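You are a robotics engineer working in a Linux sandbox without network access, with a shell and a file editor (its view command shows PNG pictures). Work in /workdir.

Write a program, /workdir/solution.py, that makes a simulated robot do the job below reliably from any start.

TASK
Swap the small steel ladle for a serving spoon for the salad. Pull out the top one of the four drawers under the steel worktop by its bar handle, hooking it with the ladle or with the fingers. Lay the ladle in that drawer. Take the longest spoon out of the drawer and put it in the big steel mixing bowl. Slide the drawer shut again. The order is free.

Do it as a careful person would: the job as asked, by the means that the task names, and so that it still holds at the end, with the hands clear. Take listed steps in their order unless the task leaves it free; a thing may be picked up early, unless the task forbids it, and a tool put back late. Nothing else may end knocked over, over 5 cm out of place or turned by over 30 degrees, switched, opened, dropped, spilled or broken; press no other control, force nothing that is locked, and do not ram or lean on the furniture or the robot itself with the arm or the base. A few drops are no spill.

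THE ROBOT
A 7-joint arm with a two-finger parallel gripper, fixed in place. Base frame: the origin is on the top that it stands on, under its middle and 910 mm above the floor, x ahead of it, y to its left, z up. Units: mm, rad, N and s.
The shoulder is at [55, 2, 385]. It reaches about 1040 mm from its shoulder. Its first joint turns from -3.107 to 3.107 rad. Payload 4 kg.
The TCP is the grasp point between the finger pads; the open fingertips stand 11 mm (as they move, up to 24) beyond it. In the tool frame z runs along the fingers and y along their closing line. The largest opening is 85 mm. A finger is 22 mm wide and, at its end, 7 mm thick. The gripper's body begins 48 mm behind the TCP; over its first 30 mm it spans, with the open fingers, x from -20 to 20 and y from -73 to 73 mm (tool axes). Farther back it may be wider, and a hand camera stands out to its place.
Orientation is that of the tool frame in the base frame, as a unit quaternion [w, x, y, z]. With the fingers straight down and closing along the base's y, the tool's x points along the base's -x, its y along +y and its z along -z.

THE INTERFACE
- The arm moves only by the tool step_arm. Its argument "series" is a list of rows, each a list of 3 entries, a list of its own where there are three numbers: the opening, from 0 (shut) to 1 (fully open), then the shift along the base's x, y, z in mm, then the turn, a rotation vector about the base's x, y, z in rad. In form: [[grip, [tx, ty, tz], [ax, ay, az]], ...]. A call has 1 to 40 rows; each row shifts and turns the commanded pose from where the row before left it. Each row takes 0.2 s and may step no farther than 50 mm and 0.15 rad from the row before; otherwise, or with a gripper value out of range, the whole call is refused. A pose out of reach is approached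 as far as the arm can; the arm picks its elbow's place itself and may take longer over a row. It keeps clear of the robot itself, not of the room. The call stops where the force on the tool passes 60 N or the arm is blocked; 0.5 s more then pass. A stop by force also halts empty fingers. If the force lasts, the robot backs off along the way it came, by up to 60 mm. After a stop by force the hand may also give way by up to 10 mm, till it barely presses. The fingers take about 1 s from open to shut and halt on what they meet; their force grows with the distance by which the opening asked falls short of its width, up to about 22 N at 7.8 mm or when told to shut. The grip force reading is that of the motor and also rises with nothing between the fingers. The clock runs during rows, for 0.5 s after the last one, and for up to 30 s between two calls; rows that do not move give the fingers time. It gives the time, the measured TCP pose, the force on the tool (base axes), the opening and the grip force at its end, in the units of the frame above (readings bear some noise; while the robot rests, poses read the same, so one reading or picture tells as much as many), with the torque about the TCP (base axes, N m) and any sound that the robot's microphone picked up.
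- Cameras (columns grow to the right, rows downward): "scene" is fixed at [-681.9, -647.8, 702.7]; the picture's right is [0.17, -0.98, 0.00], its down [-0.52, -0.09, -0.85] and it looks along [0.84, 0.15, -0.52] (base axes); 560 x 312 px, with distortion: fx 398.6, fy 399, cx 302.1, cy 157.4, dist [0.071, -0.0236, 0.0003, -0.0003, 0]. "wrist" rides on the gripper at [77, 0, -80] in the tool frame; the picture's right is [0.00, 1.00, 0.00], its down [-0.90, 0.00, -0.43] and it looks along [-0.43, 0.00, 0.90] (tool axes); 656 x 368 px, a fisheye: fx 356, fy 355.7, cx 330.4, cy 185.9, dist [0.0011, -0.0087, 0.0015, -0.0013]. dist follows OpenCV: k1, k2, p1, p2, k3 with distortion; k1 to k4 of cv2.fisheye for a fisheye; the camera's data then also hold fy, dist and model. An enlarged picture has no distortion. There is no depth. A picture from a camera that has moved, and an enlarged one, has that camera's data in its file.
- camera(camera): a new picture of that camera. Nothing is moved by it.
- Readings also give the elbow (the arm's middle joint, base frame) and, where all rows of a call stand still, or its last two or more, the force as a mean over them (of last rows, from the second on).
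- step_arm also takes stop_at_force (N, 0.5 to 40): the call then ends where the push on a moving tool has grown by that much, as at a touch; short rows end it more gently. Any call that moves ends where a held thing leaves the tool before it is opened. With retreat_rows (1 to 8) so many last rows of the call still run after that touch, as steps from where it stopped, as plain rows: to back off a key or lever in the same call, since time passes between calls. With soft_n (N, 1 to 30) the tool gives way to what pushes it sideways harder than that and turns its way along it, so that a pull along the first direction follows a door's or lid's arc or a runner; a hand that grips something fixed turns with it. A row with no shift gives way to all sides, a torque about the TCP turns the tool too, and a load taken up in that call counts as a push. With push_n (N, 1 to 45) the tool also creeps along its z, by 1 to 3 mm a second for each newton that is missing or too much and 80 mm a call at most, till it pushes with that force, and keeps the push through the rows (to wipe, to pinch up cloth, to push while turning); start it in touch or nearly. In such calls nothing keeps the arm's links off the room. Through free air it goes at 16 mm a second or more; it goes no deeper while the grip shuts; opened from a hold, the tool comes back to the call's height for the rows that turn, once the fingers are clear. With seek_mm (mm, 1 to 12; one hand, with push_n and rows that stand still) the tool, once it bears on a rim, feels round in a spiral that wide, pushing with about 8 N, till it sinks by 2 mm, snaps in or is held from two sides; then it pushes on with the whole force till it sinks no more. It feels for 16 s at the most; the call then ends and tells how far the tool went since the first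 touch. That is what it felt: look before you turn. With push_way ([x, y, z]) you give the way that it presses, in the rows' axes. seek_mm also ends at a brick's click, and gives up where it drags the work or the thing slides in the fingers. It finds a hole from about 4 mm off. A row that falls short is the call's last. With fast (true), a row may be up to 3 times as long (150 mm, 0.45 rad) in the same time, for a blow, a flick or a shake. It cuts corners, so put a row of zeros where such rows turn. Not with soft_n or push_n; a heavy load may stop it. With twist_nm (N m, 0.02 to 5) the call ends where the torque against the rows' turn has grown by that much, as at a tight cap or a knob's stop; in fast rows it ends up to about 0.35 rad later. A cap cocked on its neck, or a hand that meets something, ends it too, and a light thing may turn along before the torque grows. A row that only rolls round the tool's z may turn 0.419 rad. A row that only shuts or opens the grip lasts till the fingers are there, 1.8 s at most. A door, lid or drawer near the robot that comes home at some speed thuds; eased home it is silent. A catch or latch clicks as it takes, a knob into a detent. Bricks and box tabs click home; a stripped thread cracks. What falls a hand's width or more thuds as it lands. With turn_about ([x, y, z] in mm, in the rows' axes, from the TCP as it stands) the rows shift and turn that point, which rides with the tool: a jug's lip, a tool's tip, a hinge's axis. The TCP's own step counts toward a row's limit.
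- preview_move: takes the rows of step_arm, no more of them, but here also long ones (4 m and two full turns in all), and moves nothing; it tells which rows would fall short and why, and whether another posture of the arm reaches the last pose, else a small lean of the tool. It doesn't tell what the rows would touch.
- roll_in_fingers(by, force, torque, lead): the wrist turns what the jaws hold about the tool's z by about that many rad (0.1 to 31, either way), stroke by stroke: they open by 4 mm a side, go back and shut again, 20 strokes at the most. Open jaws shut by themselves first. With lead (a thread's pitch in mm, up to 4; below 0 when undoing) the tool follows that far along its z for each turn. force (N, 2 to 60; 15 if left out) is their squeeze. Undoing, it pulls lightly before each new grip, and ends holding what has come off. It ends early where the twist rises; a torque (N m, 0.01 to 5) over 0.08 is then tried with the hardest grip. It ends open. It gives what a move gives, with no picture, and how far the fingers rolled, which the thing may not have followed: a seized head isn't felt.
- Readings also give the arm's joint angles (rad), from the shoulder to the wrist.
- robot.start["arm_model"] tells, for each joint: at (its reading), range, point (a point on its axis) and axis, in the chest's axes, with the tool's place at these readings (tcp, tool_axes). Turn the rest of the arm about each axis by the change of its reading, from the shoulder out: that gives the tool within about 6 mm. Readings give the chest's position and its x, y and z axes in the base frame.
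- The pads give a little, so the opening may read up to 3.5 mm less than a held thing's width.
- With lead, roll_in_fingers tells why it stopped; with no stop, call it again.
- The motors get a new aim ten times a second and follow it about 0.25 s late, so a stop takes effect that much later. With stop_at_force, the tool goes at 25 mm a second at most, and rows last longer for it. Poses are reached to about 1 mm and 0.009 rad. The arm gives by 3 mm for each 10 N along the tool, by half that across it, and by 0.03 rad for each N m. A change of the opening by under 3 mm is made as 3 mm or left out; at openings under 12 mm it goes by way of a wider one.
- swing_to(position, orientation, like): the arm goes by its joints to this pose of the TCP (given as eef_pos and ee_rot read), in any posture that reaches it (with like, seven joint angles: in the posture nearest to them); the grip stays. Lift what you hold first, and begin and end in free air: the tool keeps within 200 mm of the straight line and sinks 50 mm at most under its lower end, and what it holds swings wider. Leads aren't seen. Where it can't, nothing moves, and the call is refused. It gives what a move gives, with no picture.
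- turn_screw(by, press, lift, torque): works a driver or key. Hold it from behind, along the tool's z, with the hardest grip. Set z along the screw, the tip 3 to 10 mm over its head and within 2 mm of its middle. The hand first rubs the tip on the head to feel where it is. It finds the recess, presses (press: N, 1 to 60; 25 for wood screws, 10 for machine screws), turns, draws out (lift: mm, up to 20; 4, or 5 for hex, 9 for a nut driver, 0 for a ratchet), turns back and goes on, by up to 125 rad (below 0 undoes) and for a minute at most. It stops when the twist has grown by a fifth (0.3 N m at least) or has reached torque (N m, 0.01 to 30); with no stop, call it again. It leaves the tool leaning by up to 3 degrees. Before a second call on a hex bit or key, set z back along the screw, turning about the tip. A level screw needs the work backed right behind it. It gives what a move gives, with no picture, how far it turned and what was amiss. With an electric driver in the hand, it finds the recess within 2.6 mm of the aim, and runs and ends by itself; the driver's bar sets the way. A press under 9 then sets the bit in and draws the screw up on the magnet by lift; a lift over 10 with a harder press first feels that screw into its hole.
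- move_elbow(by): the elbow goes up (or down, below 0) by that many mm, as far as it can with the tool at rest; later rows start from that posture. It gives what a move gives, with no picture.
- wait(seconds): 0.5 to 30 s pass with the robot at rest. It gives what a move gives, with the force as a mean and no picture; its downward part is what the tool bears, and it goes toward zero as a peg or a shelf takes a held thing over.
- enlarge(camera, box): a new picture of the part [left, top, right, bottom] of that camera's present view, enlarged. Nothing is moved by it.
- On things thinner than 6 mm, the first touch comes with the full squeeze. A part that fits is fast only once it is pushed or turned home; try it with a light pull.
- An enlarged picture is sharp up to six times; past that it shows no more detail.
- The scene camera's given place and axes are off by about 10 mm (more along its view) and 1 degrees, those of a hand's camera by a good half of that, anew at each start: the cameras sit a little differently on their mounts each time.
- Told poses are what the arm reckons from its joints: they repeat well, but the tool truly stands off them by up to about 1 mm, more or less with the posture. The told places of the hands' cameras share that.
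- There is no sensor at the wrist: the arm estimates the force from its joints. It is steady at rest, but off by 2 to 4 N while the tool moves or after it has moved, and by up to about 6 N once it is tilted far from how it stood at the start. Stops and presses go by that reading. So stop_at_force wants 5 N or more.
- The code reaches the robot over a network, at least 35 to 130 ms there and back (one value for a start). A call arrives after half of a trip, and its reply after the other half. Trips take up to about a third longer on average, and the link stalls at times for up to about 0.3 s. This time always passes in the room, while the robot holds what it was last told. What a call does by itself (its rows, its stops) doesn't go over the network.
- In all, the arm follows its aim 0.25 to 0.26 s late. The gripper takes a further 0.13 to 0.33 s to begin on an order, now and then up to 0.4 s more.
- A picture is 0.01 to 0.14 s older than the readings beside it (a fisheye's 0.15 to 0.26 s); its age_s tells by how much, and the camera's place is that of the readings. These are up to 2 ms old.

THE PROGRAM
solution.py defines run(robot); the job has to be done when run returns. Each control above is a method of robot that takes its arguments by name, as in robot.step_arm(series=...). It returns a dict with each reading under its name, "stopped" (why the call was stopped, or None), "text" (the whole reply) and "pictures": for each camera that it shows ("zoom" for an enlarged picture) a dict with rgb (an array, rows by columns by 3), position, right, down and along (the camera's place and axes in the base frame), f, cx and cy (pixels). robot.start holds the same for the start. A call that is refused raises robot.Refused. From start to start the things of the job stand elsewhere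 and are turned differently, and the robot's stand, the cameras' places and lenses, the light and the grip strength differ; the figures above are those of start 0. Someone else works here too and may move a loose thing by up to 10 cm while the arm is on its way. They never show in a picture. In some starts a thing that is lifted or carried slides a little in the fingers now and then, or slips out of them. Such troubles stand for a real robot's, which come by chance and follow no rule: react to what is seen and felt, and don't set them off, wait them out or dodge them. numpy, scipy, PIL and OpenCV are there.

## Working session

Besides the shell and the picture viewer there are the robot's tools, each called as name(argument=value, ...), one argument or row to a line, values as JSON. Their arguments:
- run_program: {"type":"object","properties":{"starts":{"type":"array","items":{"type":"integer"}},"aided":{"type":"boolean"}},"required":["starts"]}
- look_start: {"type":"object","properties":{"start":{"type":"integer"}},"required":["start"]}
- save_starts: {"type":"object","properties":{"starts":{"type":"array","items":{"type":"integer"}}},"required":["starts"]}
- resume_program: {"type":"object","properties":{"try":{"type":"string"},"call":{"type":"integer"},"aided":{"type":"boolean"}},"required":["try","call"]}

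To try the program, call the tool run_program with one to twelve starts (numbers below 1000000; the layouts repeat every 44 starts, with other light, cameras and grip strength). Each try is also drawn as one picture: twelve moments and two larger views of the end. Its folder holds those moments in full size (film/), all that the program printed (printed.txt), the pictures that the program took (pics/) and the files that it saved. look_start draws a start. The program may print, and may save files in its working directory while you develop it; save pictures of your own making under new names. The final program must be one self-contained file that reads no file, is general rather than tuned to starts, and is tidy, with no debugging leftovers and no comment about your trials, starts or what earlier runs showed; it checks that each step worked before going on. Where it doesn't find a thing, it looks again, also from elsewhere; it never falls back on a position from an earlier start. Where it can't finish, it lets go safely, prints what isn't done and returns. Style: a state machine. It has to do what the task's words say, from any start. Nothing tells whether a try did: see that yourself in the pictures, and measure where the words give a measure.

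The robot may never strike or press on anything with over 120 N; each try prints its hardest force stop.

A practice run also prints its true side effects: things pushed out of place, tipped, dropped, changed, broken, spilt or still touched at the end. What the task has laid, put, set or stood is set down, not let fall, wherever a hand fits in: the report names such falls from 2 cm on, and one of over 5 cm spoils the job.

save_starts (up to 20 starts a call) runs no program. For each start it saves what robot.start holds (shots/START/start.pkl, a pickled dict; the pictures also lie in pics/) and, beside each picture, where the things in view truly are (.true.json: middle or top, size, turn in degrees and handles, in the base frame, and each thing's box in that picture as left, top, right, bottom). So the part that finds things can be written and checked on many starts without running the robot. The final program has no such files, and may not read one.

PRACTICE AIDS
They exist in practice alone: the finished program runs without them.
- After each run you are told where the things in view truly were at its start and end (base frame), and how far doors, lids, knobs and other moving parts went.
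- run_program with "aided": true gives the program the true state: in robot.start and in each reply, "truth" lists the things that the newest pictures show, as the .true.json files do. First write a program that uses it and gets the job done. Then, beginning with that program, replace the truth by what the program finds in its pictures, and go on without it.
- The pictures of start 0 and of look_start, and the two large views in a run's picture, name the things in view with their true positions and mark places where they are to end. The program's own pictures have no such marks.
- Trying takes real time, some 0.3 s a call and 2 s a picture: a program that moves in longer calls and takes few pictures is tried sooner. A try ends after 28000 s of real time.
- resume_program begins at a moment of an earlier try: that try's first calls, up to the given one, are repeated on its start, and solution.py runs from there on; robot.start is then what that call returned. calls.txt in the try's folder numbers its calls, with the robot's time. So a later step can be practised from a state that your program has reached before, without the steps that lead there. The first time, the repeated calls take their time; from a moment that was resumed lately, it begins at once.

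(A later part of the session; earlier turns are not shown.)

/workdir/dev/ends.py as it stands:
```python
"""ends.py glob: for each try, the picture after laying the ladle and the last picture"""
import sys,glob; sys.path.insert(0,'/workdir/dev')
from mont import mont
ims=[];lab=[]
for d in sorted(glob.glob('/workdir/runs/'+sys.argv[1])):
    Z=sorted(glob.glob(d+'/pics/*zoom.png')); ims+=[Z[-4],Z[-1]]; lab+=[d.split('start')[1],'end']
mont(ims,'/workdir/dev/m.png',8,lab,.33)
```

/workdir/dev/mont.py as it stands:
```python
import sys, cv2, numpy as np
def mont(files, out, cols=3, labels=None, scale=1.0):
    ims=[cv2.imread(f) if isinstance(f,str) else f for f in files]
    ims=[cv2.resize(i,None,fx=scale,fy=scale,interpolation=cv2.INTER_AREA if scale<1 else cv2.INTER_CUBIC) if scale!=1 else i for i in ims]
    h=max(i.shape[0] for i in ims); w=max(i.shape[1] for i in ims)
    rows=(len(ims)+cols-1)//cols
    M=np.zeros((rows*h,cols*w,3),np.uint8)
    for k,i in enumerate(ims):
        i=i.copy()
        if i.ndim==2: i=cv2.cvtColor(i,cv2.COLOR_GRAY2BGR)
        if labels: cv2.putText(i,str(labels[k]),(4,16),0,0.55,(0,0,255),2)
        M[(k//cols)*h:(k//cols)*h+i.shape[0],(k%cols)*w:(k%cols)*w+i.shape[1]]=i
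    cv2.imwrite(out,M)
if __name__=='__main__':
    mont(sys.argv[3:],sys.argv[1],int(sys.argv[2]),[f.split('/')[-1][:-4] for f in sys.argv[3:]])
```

run_program(
  starts=[1106,1107,1108,1109,1110,1111,1112,1113,1114,1115,1116,1117],
)

```text
start 1106: the program ran to its end; ended at 447 s after 217 calls; force stops 0; side effects: none; picture: runs/074_start1106/film.png
truly, at the start (base frame, mm): top drawer middle [650.0, 127.0, -131.0], slid to 0.0 (shut 0.0, open 475.0); sauce ladle middle [875.0, 4.0, 30.0], turned 133.0 degrees; steel mixing bowl middle [366.0, 112.0, 63.0], turned -41.0 degrees; toaster oven temperature dial middle [522.0, 323.0, 192.0], turned to 0.0 degrees (shut 0.0, open 270.0); toaster oven door middle [301.0, 337.0, 143.0], turned to -0.0 degrees (shut 0.0, open 88.0); toaster oven timer dial middle [522.0, 323.0, 94.0], turned to 0.0 degrees (shut 0.0, open 270.0); toaster oven middle [340.0, 497.0, 130.0], turned 0.0 degrees
truly, at the end (base frame, mm): top drawer middle [650.0, 127.0, -131.0], slid to 0.0 (shut 0.0, open 475.0); serving spoon middle [324.0, 160.0, 86.0], turned -49.0 degrees; steel mixing bowl middle [366.0, 112.0, 63.0], turned -41.0 degrees; toaster oven door middle [301.0, 337.0, 143.0], turned to -0.0 degrees (shut 0.0, open 88.0); toaster oven temperature dial middle [522.0, 323.0, 192.0], turned to 0.0 degrees (shut 0.0, open 270.0); toaster oven timer dial middle [522.0, 323.0, 94.0], turned to 0.0 degrees (shut 0.0, open 270.0)
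truly, parts that move: top drawer slides from 0 (shut) to 475 (open) mm: 0 at the start, 0 to 454.8 on the way, 0 at the end; toaster oven temperature dial turns from 0 (shut) to 270 (open) degrees: 0 at the start, 0 to 0 on the way, 0 at the end; toaster oven door turns from 0 (shut) to 88 (open) degrees: -0 at the start, -0 to -0 on the way, -0 at the end; toaster oven timer dial turns from 0 (shut) to 270 (open) degrees: 0 at the start, 0 to 0 on the way, 0 at the end; second drawer slides from 0 (shut) to 475 (open) mm: 0 at the start, 0 to 0 on the way, 0 at the end; third drawer slides from 0 (shut) to 475 (open) mm: 0 at the start, 0 to 0 on the way, 0 at the end; induction hob heat dial turns from 210 (shut) to 0 (open) degrees: 210 at the start, 210 to 210 on the way, 210 at the end
LAY_LADLE: the ladle has left the fingers
Done.

start 1107: the program ran to its end; ended at 425 s after 217 calls; force stops 0; side effects: none; picture: runs/074_start1107/film.png
truly, at the start (base frame, mm): top drawer middle [550.0, -127.0, -131.0], slid to 0.0 (shut 0.0, open 475.0); sauce ladle middle [335.0, -55.0, 30.0], turned -4.0 degrees; steel mixing bowl middle [917.0, -69.0, 63.0], turned 99.0 degrees
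truly, at the end (base frame, mm): top drawer middle [550.0, -127.0, -131.0], slid to 0.0 (shut 0.0, open 475.0); serving spoon middle [974.0, -69.0, 83.0], turned -180.0 degrees; steel mixing bowl middle [917.0, -69.0, 63.0], turned 99.0 degrees; toaster oven temperature dial middle [678.0, -323.0, 192.0], turned to 0.0 degrees (shut 0.0, open 270.0); toaster oven door middle [899.0, -337.0, 143.0], turned to -0.0 degrees (shut 0.0, open 88.0); toaster oven timer dial middle [678.0, -323.0, 94.0], turned to 0.0 degrees (shut 0.0, open 270.0)
truly, parts that move: top drawer slides from 0 (shut) to 475 (open) mm: 0 at the start, 0 to 473.1 on the way, 0 at the end; toaster oven temperature dial turns from 0 (shut) to 270 (open) degrees: 0 at the start, 0 to 0 on the way, 0 at the end; toaster oven timer dial turns from 0 (shut) to 270 (open) degrees: 0 at the start, 0 to 0 on the way, 0 at the end; toaster oven door turns from 0 (shut) to 88 (open) degrees: -0 at the start, -0 to -0 on the way, -0 at the end; second drawer slides from 0 (shut) to 475 (open) mm: 0 at the start, 0 to 0 on the way, 0 at the end; third drawer slides from 0 (shut) to 475 (open) mm: 0 at the start, 0 to 0 on the way, 0 at the end; induction hob heat dial turns from 210 (shut) to 0 (open) degrees: 210 at the start, 210 to 210 on the way, 210 at the end
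LAY_LADLE: the ladle has left the fingers
Done.

start 1108: the program ran to its end; ended at 336 s after 173 calls; force stops 0; side effects: none; picture: runs/074_start1108/film.png
truly, at the start (base frame, mm): top drawer middle [700.0, 127.0, -131.0], slid to 0.0 (shut 0.0, open 475.0); sauce ladle middle [914.0, 32.0, 30.0], turned -81.0 degrees; steel mixing bowl middle [441.0, 18.0, 63.0], turned -101.0 degrees; toaster oven temperature dial middle [572.0, 323.0, 192.0], turned to 0.0 degrees (shut 0.0, open 270.0)
truly, at the end (base frame, mm): top drawer middle [700.0, 127.0, -131.0], slid to 0.0 (shut 0.0, open 475.0); serving spoon middle [414.0, 73.0, 85.0], turned -52.0 degrees; steel mixing bowl middle [441.0, 18.0, 63.0], turned -101.0 degrees; toaster oven temperature dial middle [572.0, 323.0, 192.0], turned to 0.0 degrees (shut 0.0, open 270.0); toaster oven door middle [351.0, 337.0, 143.0], turned to -0.0 degrees (shut 0.0, open 88.0)
truly, parts that move: top drawer slides from 0 (shut) to 475 (open) mm: 0 at the start, 0 to 417.9 on the way, 0 at the end; toaster oven temperature dial turns from 0 (shut) to 270 (open) degrees: 0 at the start, 0 to 0 on the way, 0 at the end; toaster oven door turns from 0 (shut) to 88 (open) degrees: -0 at the start, -0 to -0 on the way, -0 at the end; toaster oven timer dial turns from 0 (shut) to 270 (open) degrees: 0 at the start, 0 to 0 on the way, 0 at the end; second drawer slides from 0 (shut) to 475 (open) mm: 0 at the start, 0 to 0 on the way, 0 at the end; third drawer slides from 0 (shut) to 475 (open) mm: 0 at the start, 0 to 0 on the way, 0 at the end; induction hob heat dial turns from 210 (shut) to 0 (open) degrees: 210 at the start, 210 to 210 on the way, 210 at the end
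Done.

start 1109: the program ran to its end; ended at 412 s after 200 calls; force stops 0; side effects: none; picture: runs/074_start1109/film.png
truly, at the start (base frame, mm): top drawer middle [479.0, -370.0, -131.0], slid to 0.0 (shut 0.0, open 475.0); sauce ladle middle [572.0, -636.0, 30.0], turned -75.0 degrees; steel mixing bowl middle [204.0, -226.0, 63.0], turned 38.0 degrees; toaster oven door middle [381.0, 25.0, 143.0], turned to -0.0 degrees (shut 0.0, open 88.0); toaster oven temperature dial middle [526.0, -141.0, 192.0], turned to 0.0 degrees (shut 0.0, open 270.0)
truly, at the end (base frame, mm): top drawer middle [479.0, -370.0, -131.0], slid to -0.0 (shut 0.0, open 475.0); serving spoon middle [233.0, -173.0, 85.0], turned -119.0 degrees; steel mixing bowl middle [204.0, -226.0, 63.0], turned 38.0 degrees; toaster oven door middle [381.0, 25.0, 143.0], turned to -0.0 degrees (shut 0.0, open 88.0); toaster oven temperature dial middle [526.0, -141.0, 192.0], turned to 0.0 degrees (shut 0.0, open 270.0)
truly, parts that move: top drawer slides from 0 (shut) to 475 (open) mm: 0 at the start, 0 to 380.6 on the way, -0 at the end; toaster oven door turns from 0 (shut) to 88 (open) degrees: -0 at the start, -0 to -0 on the way, -0 at the end; toaster oven temperature dial turns from 0 (shut) to 270 (open) degrees: 0 at the start, 0 to 0 on the way, 0 at the end; toaster oven timer dial turns from 0 (shut) to 270 (open) degrees: 0 at the start, 0 to 0 on the way, 0 at the end; second drawer slides from 0 (shut) to 475 (open) mm: 0 at the start, 0 to 0 on the way, 0 at the end; third drawer slides from 0 (shut) to 475 (open) mm: 0 at the start, 0 to 0 on the way, 0 at the end; induction hob heat dial turns from 210 (shut) to 0 (open) degrees: 210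 at the start, 210 to 210 on the way, 210 at the end
TAKE_LADLE: the ladle does not lie between the fingers as planned
Done.

start 1110: the program ran to its end; ended at 433 s after 235 calls; force stops 0; side effects: none; picture: runs/074_start1110/film.png
truly, at the start (base frame, mm): top drawer middle [650.0, -127.0, -131.0], slid to 0.0 (shut 0.0, open 475.0); sauce ladle middle [347.0, 36.0, 30.0], turned 21.0 degrees; steel mixing bowl middle [780.0, -40.0, 63.0], turned 180.0 degrees
truly, at the end (base frame, mm): top drawer middle [650.0, -127.0, -131.0], slid to 0.0 (shut 0.0, open 475.0); serving spoon middle [818.0, -85.0, 84.0], turned 131.0 degrees; steel mixing bowl middle [780.0, -40.0, 63.0], turned 180.0 degrees; toaster oven temperature dial middle [778.0, -323.0, 192.0], turned to 0.0 degrees (shut 0.0, open 270.0); toaster oven timer dial middle [778.0, -323.0, 94.0], turned to 0.0 degrees (shut 0.0, open 270.0)
truly, parts that move: top drawer slides from 0 (shut) to 475 (open) mm: 0 at the start, 0 to 451.9 on the way, 0 at the end; toaster oven temperature dial turns from 0 (shut) to 270 (open) degrees: 0 at the start, 0 to 0 on the way, 0 at the end; toaster oven timer dial turns from 0 (shut) to 270 (open) degrees: 0 at the start, 0 to 0 on the way, 0 at the end; toaster oven door turns from 0 (shut) to 88 (open) degrees: -0 at the start, -0 to -0 on the way, -0 at the end; second drawer slides from 0 (shut) to 475 (open) mm: 0 at the start, 0 to 0 on the way, 0 at the end; third drawer slides from 0 (shut) to 475 (open) mm: 0 at the start, 0 to 0 on the way, 0 at the end
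TAKE_SPOON: the spoon has left the fingers
TAKE_SPOON: the spoon has left the fingers
Done.

start 1111: the program ran to its end; ended at 337 s after 173 calls; force stops 0; side effects: none; picture: runs/074_start1111/film.png
truly, at the start (base frame, mm): top drawer middle [650.0, -127.0, -131.0], slid to 0.0 (shut 0.0, open 475.0); sauce ladle middle [581.0, -28.0, 30.0], turned 128.0 degrees; steel mixing bowl middle [885.0, -25.0, 63.0], turned -90.0 degrees; toaster oven temperature dial middle [778.0, -323.0, 192.0], turned to 0.0 degrees (shut 0.0, open 270.0)
truly, at the end (base frame, mm): top drawer middle [650.0, -127.0, -131.0], slid to 0.0 (shut 0.0, open 475.0); serving spoon middle [945.0, -27.0, 85.0], turned 179.0 degrees; steel mixing bowl middle [885.0, -25.0, 63.0], turned -90.0 degrees; toaster oven temperature dial middle [778.0, -323.0, 192.0], turned to 0.0 degrees (shut 0.0, open 270.0); toaster oven timer dial middle [778.0, -323.0, 94.0], turned to 0.0 degrees (shut 0.0, open 270.0); toaster oven door middle [999.0, -337.0, 143.0], turned to -0.0 degrees (shut 0.0, open 88.0)
truly, parts that move: top drawer slides from 0 (shut) to 475 (open) mm: 0 at the start, 0 to 450.8 on the way, 0 at the end; toaster oven temperature dial turns from 0 (shut) to 270 (open) degrees: 0 at the start, 0 to 0 on the way, 0 at the end; toaster oven timer dial turns from 0 (shut) to 270 (open) degrees: 0 at the start, 0 to 0 on the way, 0 at the end; toaster oven door turns from 0 (shut) to 88 (open) degrees: -0 at the start, -0 to -0 on the way, -0 at the end; second drawer slides from 0 (shut) to 475 (open) mm: 0 at the start, 0 to 0 on the way, 0 at the end; third drawer slides from 0 (shut) to 475 (open) mm: 0 at the start, 0 to 0 on the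 way, 0 at the end; induction hob heat dial turns from 210 (shut) to 0 (open) degrees: 210 at the start, 210 to 210 on the way, 210 at the end
Done.

start 1112: the program ran to its end; ended at 347 s after 176 calls; force stops 0; side effects: none; picture: runs/074_start1112/film.png
truly, at the start (base frame, mm): top drawer middle [550.0, -127.0, -131.0], slid to 0.0 (shut 0.0, open 475.0); sauce ladle middle [454.0, -46.0, 30.0], turned -118.0 degrees; steel mixing bowl middle [832.0, -25.0, 63.0], turned -86.0 degrees
truly, at the end (base frame, mm): top drawer middle [550.0, -127.0, -131.0], slid to 0.0 (shut 0.0, open 475.0); serving spoon middle [870.0, -72.0, 84.0], turned 130.0 degrees; steel mixing bowl middle [832.0, -25.0, 63.0], turned -86.0 degrees; toaster oven temperature dial middle [678.0, -323.0, 192.0], turned to 0.0 degrees (shut 0.0, open 270.0); toaster oven door middle [899.0, -337.0, 143.0], turned to -0.0 degrees (shut 0.0, open 88.0); toaster oven timer dial middle [678.0, -323.0, 94.0], turned to 0.0 degrees (shut 0.0, open 270.0)
truly, parts that move: top drawer slides from 0 (shut) to 475 (open) mm: 0 at the start, 0 to 465.2 on the way, 0 at the end; toaster oven temperature dial turns from 0 (shut) to 270 (open) degrees: 0 at the start, 0 to 0 on the way, 0 at the end; toaster oven timer dial turns from 0 (shut) to 270 (open) degrees: 0 at the start, 0 to 0 on the way, 0 at the end; toaster oven door turns from 0 (shut) to 88 (open) degrees: -0 at the start, -0 to -0 on the way, -0 at the end; second drawer slides from 0 (shut) to 475 (open) mm: 0 at the start, 0 to 0 on the way, 0 at the end; third drawer slides from 0 (shut) to 475 (open) mm: 0 at the start, 0 to 0 on the way, 0 at the end; induction hob heat dial turns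 from 210 (shut) to 0 (open) degrees: 210 at the start, 210 to 210 on the way, 210 at the end
Done.

start 1113: the program ran to its end; ended at 318 s after 167 calls; force stops 0; side effects: none; picture: runs/074_start1113/film.png
truly, at the start (base frame, mm): top drawer middle [650.0, 127.0, -131.0], slid to 0.0 (shut 0.0, open 475.0); sauce ladle middle [857.0, -19.0, 30.0], turned 25.0 degrees; steel mixing bowl middle [520.0, 40.0, 63.0], turned 0.0 degrees; toaster oven temperature dial middle [522.0, 323.0, 192.0], turned to 0.0 degrees (shut 0.0, open 270.0); toaster oven timer dial middle [522.0, 323.0, 94.0], turned to 0.0 degrees (shut 0.0, open 270.0); toaster oven door middle [301.0, 337.0, 143.0], turned to -0.0 degrees (shut 0.0, open 88.0); tongs middle [600.0, 301.0, 15.0], turned 91.0 degrees; toaster oven middle [340.0, 497.0, 130.0], turned 0.0 degrees
truly, at the end (base frame, mm): top drawer middle [650.0, 127.0, -131.0], slid to 0.0 (shut 0.0, open 475.0); serving spoon middle [507.0, 101.0, 85.0], turned -80.0 degrees; steel mixing bowl middle [520.0, 40.0, 63.0], turned 0.0 degrees; toaster oven temperature dial middle [522.0, 323.0, 192.0], turned to 0.0 degrees (shut 0.0, open 270.0); toaster oven timer dial middle [522.0, 323.0, 94.0], turned to 0.0 degrees (shut 0.0, open 270.0); toaster oven door middle [301.0, 337.0, 143.0], turned to -0.0 degrees (shut 0.0, open 88.0)
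truly, parts that move: top drawer slides from 0 (shut) to 475 (open) mm: 0 at the start, 0 to 454.8 on the way, 0 at the end; toaster oven temperature dial turns from 0 (shut) to 270 (open) degrees: 0 at the start, 0 to 0 on the way, 0 at the end; toaster oven timer dial turns from 0 (shut) to 270 (open) degrees: 0 at the start, 0 to 0 on the way, 0 at the end; toaster oven door turns from 0 (shut) to 88 (open) degrees: -0 at the start, -0 to -0 on the way, -0 at the end; second drawer slides from 0 (shut) to 475 (open) mm: 0 at the start, 0 to 0 on the way, 0 at the end; third drawer slides from 0 (shut) to 475 (open) mm: 0 at the start, 0 to 0 on the way, 0 at the end
Done.

start 1114: the program ran to its end; ended at 378 s after 182 calls; force stops 0; side effects: none; picture: runs/074_start1114/film.png
truly, at the start (base frame, mm): top drawer middle [550.0, -127.0, -131.0], slid to 0.0 (shut 0.0, open 475.0); sauce ladle middle [389.0, -85.0, 30.0], turned -27.0 degrees; steel mixing bowl middle [680.0, -40.0, 63.0], turned -180.0 degrees; toaster oven temperature dial middle [678.0, -323.0, 192.0], turned to 0.0 degrees (shut 0.0, open 270.0); toaster oven timer dial middle [678.0, -323.0, 94.0], turned to 0.0 degrees (shut 0.0, open 270.0); tongs middle [600.0, -301.0, 15.0], turned -89.0 degrees
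truly, at the end (base frame, mm): top drawer middle [550.0, -127.0, -131.0], slid to -0.0 (shut 0.0, open 475.0); serving spoon middle [738.0, -19.0, 85.0], turned -158.0 degrees; steel mixing bowl middle [680.0, -40.0, 63.0], turned 180.0 degrees; toaster oven temperature dial middle [678.0, -323.0, 192.0], turned to 0.0 degrees (shut 0.0, open 270.0); toaster oven timer dial middle [678.0, -323.0, 94.0], turned to 0.0 degrees (shut 0.0, open 270.0)
truly, parts that move: top drawer slides from 0 (shut) to 475 (open) mm: 0 at the start, 0 to 463.2 on the way, -0 at the end; toaster oven temperature dial turns from 0 (shut) to 270 (open) degrees: 0 at the start, 0 to 0 on the way, 0 at the end; toaster oven timer dial turns from 0 (shut) to 270 (open) degrees: 0 at the start, 0 to 0 on the way, 0 at the end; toaster oven door turns from 0 (shut) to 88 (open) degrees: -0 at the start, -0 to -0 on the way, -0 at the end; second drawer slides from 0 (shut) to 475 (open) mm: 0 at the start, 0 to 0 on the way, 0 at the end; third drawer slides from 0 (shut) to 475 (open) mm: 0 at the start, 0 to 0 on the way, 0 at the end
Done.

start 1115: the program ran to its end; ended at 344 s after 171 calls; force stops 0; side effects: none; picture: runs/074_start1115/film.png
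truly, at the start (base frame, mm): top drawer middle [550.0, -127.0, -131.0], slid to 0.0 (shut 0.0, open 475.0); sauce ladle middle [520.0, -28.0, 30.0], turned 111.0 degrees; steel mixing bowl middle [804.0, -100.0, 63.0], turned 87.0 degrees
truly, at the end (base frame, mm): top drawer middle [550.0, -127.0, -131.0], slid to 0.0 (shut 0.0, open 475.0); serving spoon middle [835.0, -152.0, 85.0], turned 121.0 degrees; steel mixing bowl middle [804.0, -100.0, 63.0], turned 87.0 degrees; toaster oven temperature dial middle [678.0, -323.0, 192.0], turned to 0.0 degrees (shut 0.0, open 270.0); toaster oven door middle [899.0, -337.0, 143.0], turned to -0.0 degrees (shut 0.0, open 88.0); toaster oven timer dial middle [678.0, -323.0, 94.0], turned to 0.0 degrees (shut 0.0, open 270.0)
truly, parts that move: top drawer slides from 0 (shut) to 475 (open) mm: 0 at the start, 0 to 464.9 on the way, 0 at the end; toaster oven temperature dial turns from 0 (shut) to 270 (open) degrees: 0 at the start, 0 to 0 on the way, 0 at the end; toaster oven timer dial turns from 0 (shut) to 270 (open) degrees: 0 at the start, 0 to 0 on the way, 0 at the end; toaster oven door turns from 0 (shut) to 88 (open) degrees: -0 at the start, -0 to -0 on the way, -0 at the end; second drawer slides from 0 (shut) to 475 (open) mm: 0 at the start, 0 to 0 on the way, 0 at the end; third drawer slides from 0 (shut) to 475 (open) mm: 0 at the start, 0 to 0 on the way, 0 at the end; induction hob heat dial turns from 210 (shut) to 0 (open) degrees: 210 at the start, 210 to 210 on the way, 210 at the end
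Done.

start 1116: the program ran to its end; ended at 458 s after 206 calls; force stops 0; side effects: none; picture: runs/074_start1116/film.png
truly, at the start (base frame, mm): top drawer middle [514.0, -334.0, -131.0], slid to 0.0 (shut 0.0, open 475.0); sauce ladle middle [575.0, -616.0, 30.0], turned 173.0 degrees; steel mixing bowl middle [286.0, -138.0, 63.0], turned -105.0 degrees
truly, at the end (base frame, mm): top drawer middle [514.0, -334.0, -131.0], slid to -0.0 (shut 0.0, open 475.0); serving spoon middle [298.0, -75.0, 86.0], turned -101.0 degrees; steel mixing bowl middle [286.0, -138.0, 63.0], turned -105.0 degrees; toaster oven door middle [416.0, 61.0, 143.0], turned to -0.0 degrees (shut 0.0, open 88.0); toaster oven temperature dial middle [562.0, -105.0, 192.0], turned to 0.0 degrees (shut 0.0, open 270.0)
truly, parts that move: top drawer slides from 0 (shut) to 475 (open) mm: 0 at the start, 0 to 431.2 on the way, -0 at the end; toaster oven temperature dial turns from 0 (shut) to 270 (open) degrees: 0 at the start, 0 to 0 on the way, 0 at the end; toaster oven door turns from 0 (shut) to 88 (open) degrees: -0 at the start, -0 to -0 on the way, -0 at the end; toaster oven timer dial turns from 0 (shut) to 270 (open) degrees: 0 at the start, 0 to 0 on the way, 0 at the end; second drawer slides from 0 (shut) to 475 (open) mm: 0 at the start, 0 to 0 on the way, 0 at the end; third drawer slides from 0 (shut) to 475 (open) mm: 0 at the start, 0 to 0 on the way, 0 at the end; induction hob heat dial turns from 210 (shut) to 0 (open) degrees: 210 at the start, 210 to 210 on the way, 210 at the end
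TAKE_SPOON: the spoon has left the fingers
Done.

start 1117: the program ran to its end; ended at 380 s after 192 calls; force stops 0; side effects: none; picture: runs/074_start1117/film.png
truly, at the start (base frame, mm): top drawer middle [370.0, 479.0, -131.0], slid to 0.0 (shut 0.0, open 475.0); sauce ladle middle [588.0, 493.0, 30.0], turned 173.0 degrees; steel mixing bowl middle [228.0, 289.0, 63.0], turned -135.0 degrees
truly, at the end (base frame, mm): top drawer middle [370.0, 479.0, -131.0], slid to 0.0 (shut 0.0, open 475.0); serving spoon middle [164.0, 300.0, 86.0], turned -9.0 degrees; steel mixing bowl middle [228.0, 289.0, 63.0], turned -135.0 degrees; toaster oven temperature dial middle [141.0, 526.0, 192.0], turned to 0.0 degrees (shut 0.0, open 270.0); toaster oven door middle [-25.0, 381.0, 143.0], turned to -0.0 degrees (shut 0.0, open 88.0); toaster oven timer dial middle [141.0, 526.0, 94.0], turned to 0.0 degrees (shut 0.0, open 270.0)
truly, parts that move: top drawer slides from 0 (shut) to 475 (open) mm: 0 at the start, 0 to 464.9 on the way, 0 at the end; toaster oven temperature dial turns from 0 (shut) to 270 (open) degrees: 0 at the start, 0 to 0 on the way, 0 at the end; toaster oven timer dial turns from 0 (shut) to 270 (open) degrees: 0 at the start, 0 to 0 on the way, 0 at the end; toaster oven door turns from 0 (shut) to 88 (open) degrees: -0 at the start, -0 to -0 on the way, -0 at the end; second drawer slides from 0 (shut) to 475 (open) mm: 0 at the start, 0 to 0 on the way, 0 at the end; third drawer slides from 0 (shut) to 475 (open) mm: 0 at the start, 0 to 0 on the way, 0 at the end
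TAKE_LADLE: the ladle does not lie between the fingers as planned
Done.
```

```bash
cd /workdir; cmp solution.py dev/final_074.py && echo same; ls runs | tail -13; python dev/ends.py '074_*'; python -c "
import cv2; print(cv2.imread('/workdir/dev/m.png').shape)"
```

```text
same
073_start1104
074_start1106
074_start1107
074_start1108
074_start1109
074_start1110
074_start1111
074_start1112
074_start1113
074_start1114
074_start1115
074_start1116
074_start1117
(648, 1728, 3)
```

View /workdir/dev/m.png

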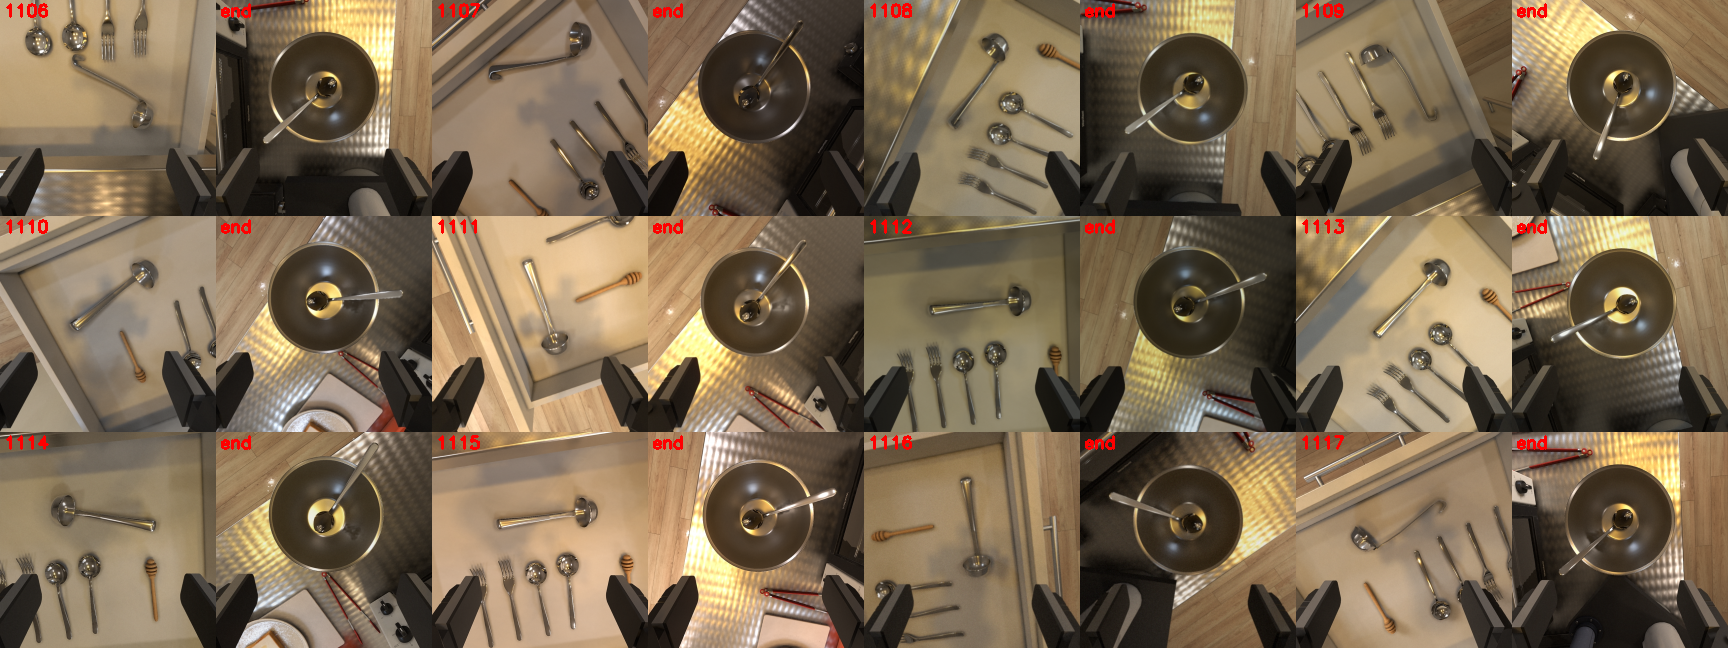

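```bash
cd /workdir; cmp solution.py runs/074_start1117/solution.py && echo "same as tried"; wc -l solution.py; awk 'length>120' solution.py | wc -l; grep -n "^import\|^from" solution.py; grep -n -i -E "open\(|pickle|json|truth|NOTES|imwrite|imread|trial|debug|todo|start [0-9]" solution.py; grep -n "print(" solution.py; python -m pyflakes solution.py 2>&1 | head; head -12 solution.py; cat runs/074_*/printed.txt | sort | uniq -c
```

```text
same as tried
1839 solution.py
0
8:import collections
9:import contextlib
10:import copy
11:import enum
12:import functools
13:import itertools
15:import cv2
16:import numpy as np
17:from scipy import ndimage, optimize
18:from scipy.spatial.transform import Rotation
1536:        """Looks into the bowl and notes whether the spoon is in it."""
1371:                print(f"{state.name}: {trouble}")
1378:        print("Not done: " + "; ".join(undone) + "." if undone else "Done.")
1812:            print("SHUT_DRAWER: the ladle sticks out of the drawer")
python3.13: No module named pyflakes
"""Swaps the small ladle on the worktop for the longest spoon in the top drawer.

A state machine (Job) finds the counter, the drawer, the bowl and the utensils by matching their outlines to
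pictures of the hand camera. It opens the drawer by its bar, leans the spoon in the mixing bowl, lays the ladle on a
free part of the drawer's floor and shuts the drawer. Every state checks its result; after trouble the hand gets
clear, looks again and tries anew. Units are mm, rad and N; a tool pose is a place p and axes R in the base frame.
"""
import collections
import contextlib
import copy
import enum
import functools
     12 Done.
      2 LAY_LADLE: the ladle has left the fingers
      2 TAKE_LADLE: the ladle does not lie between the fingers as planned
      3 TAKE_SPOON: the spoon has left the fingers
```

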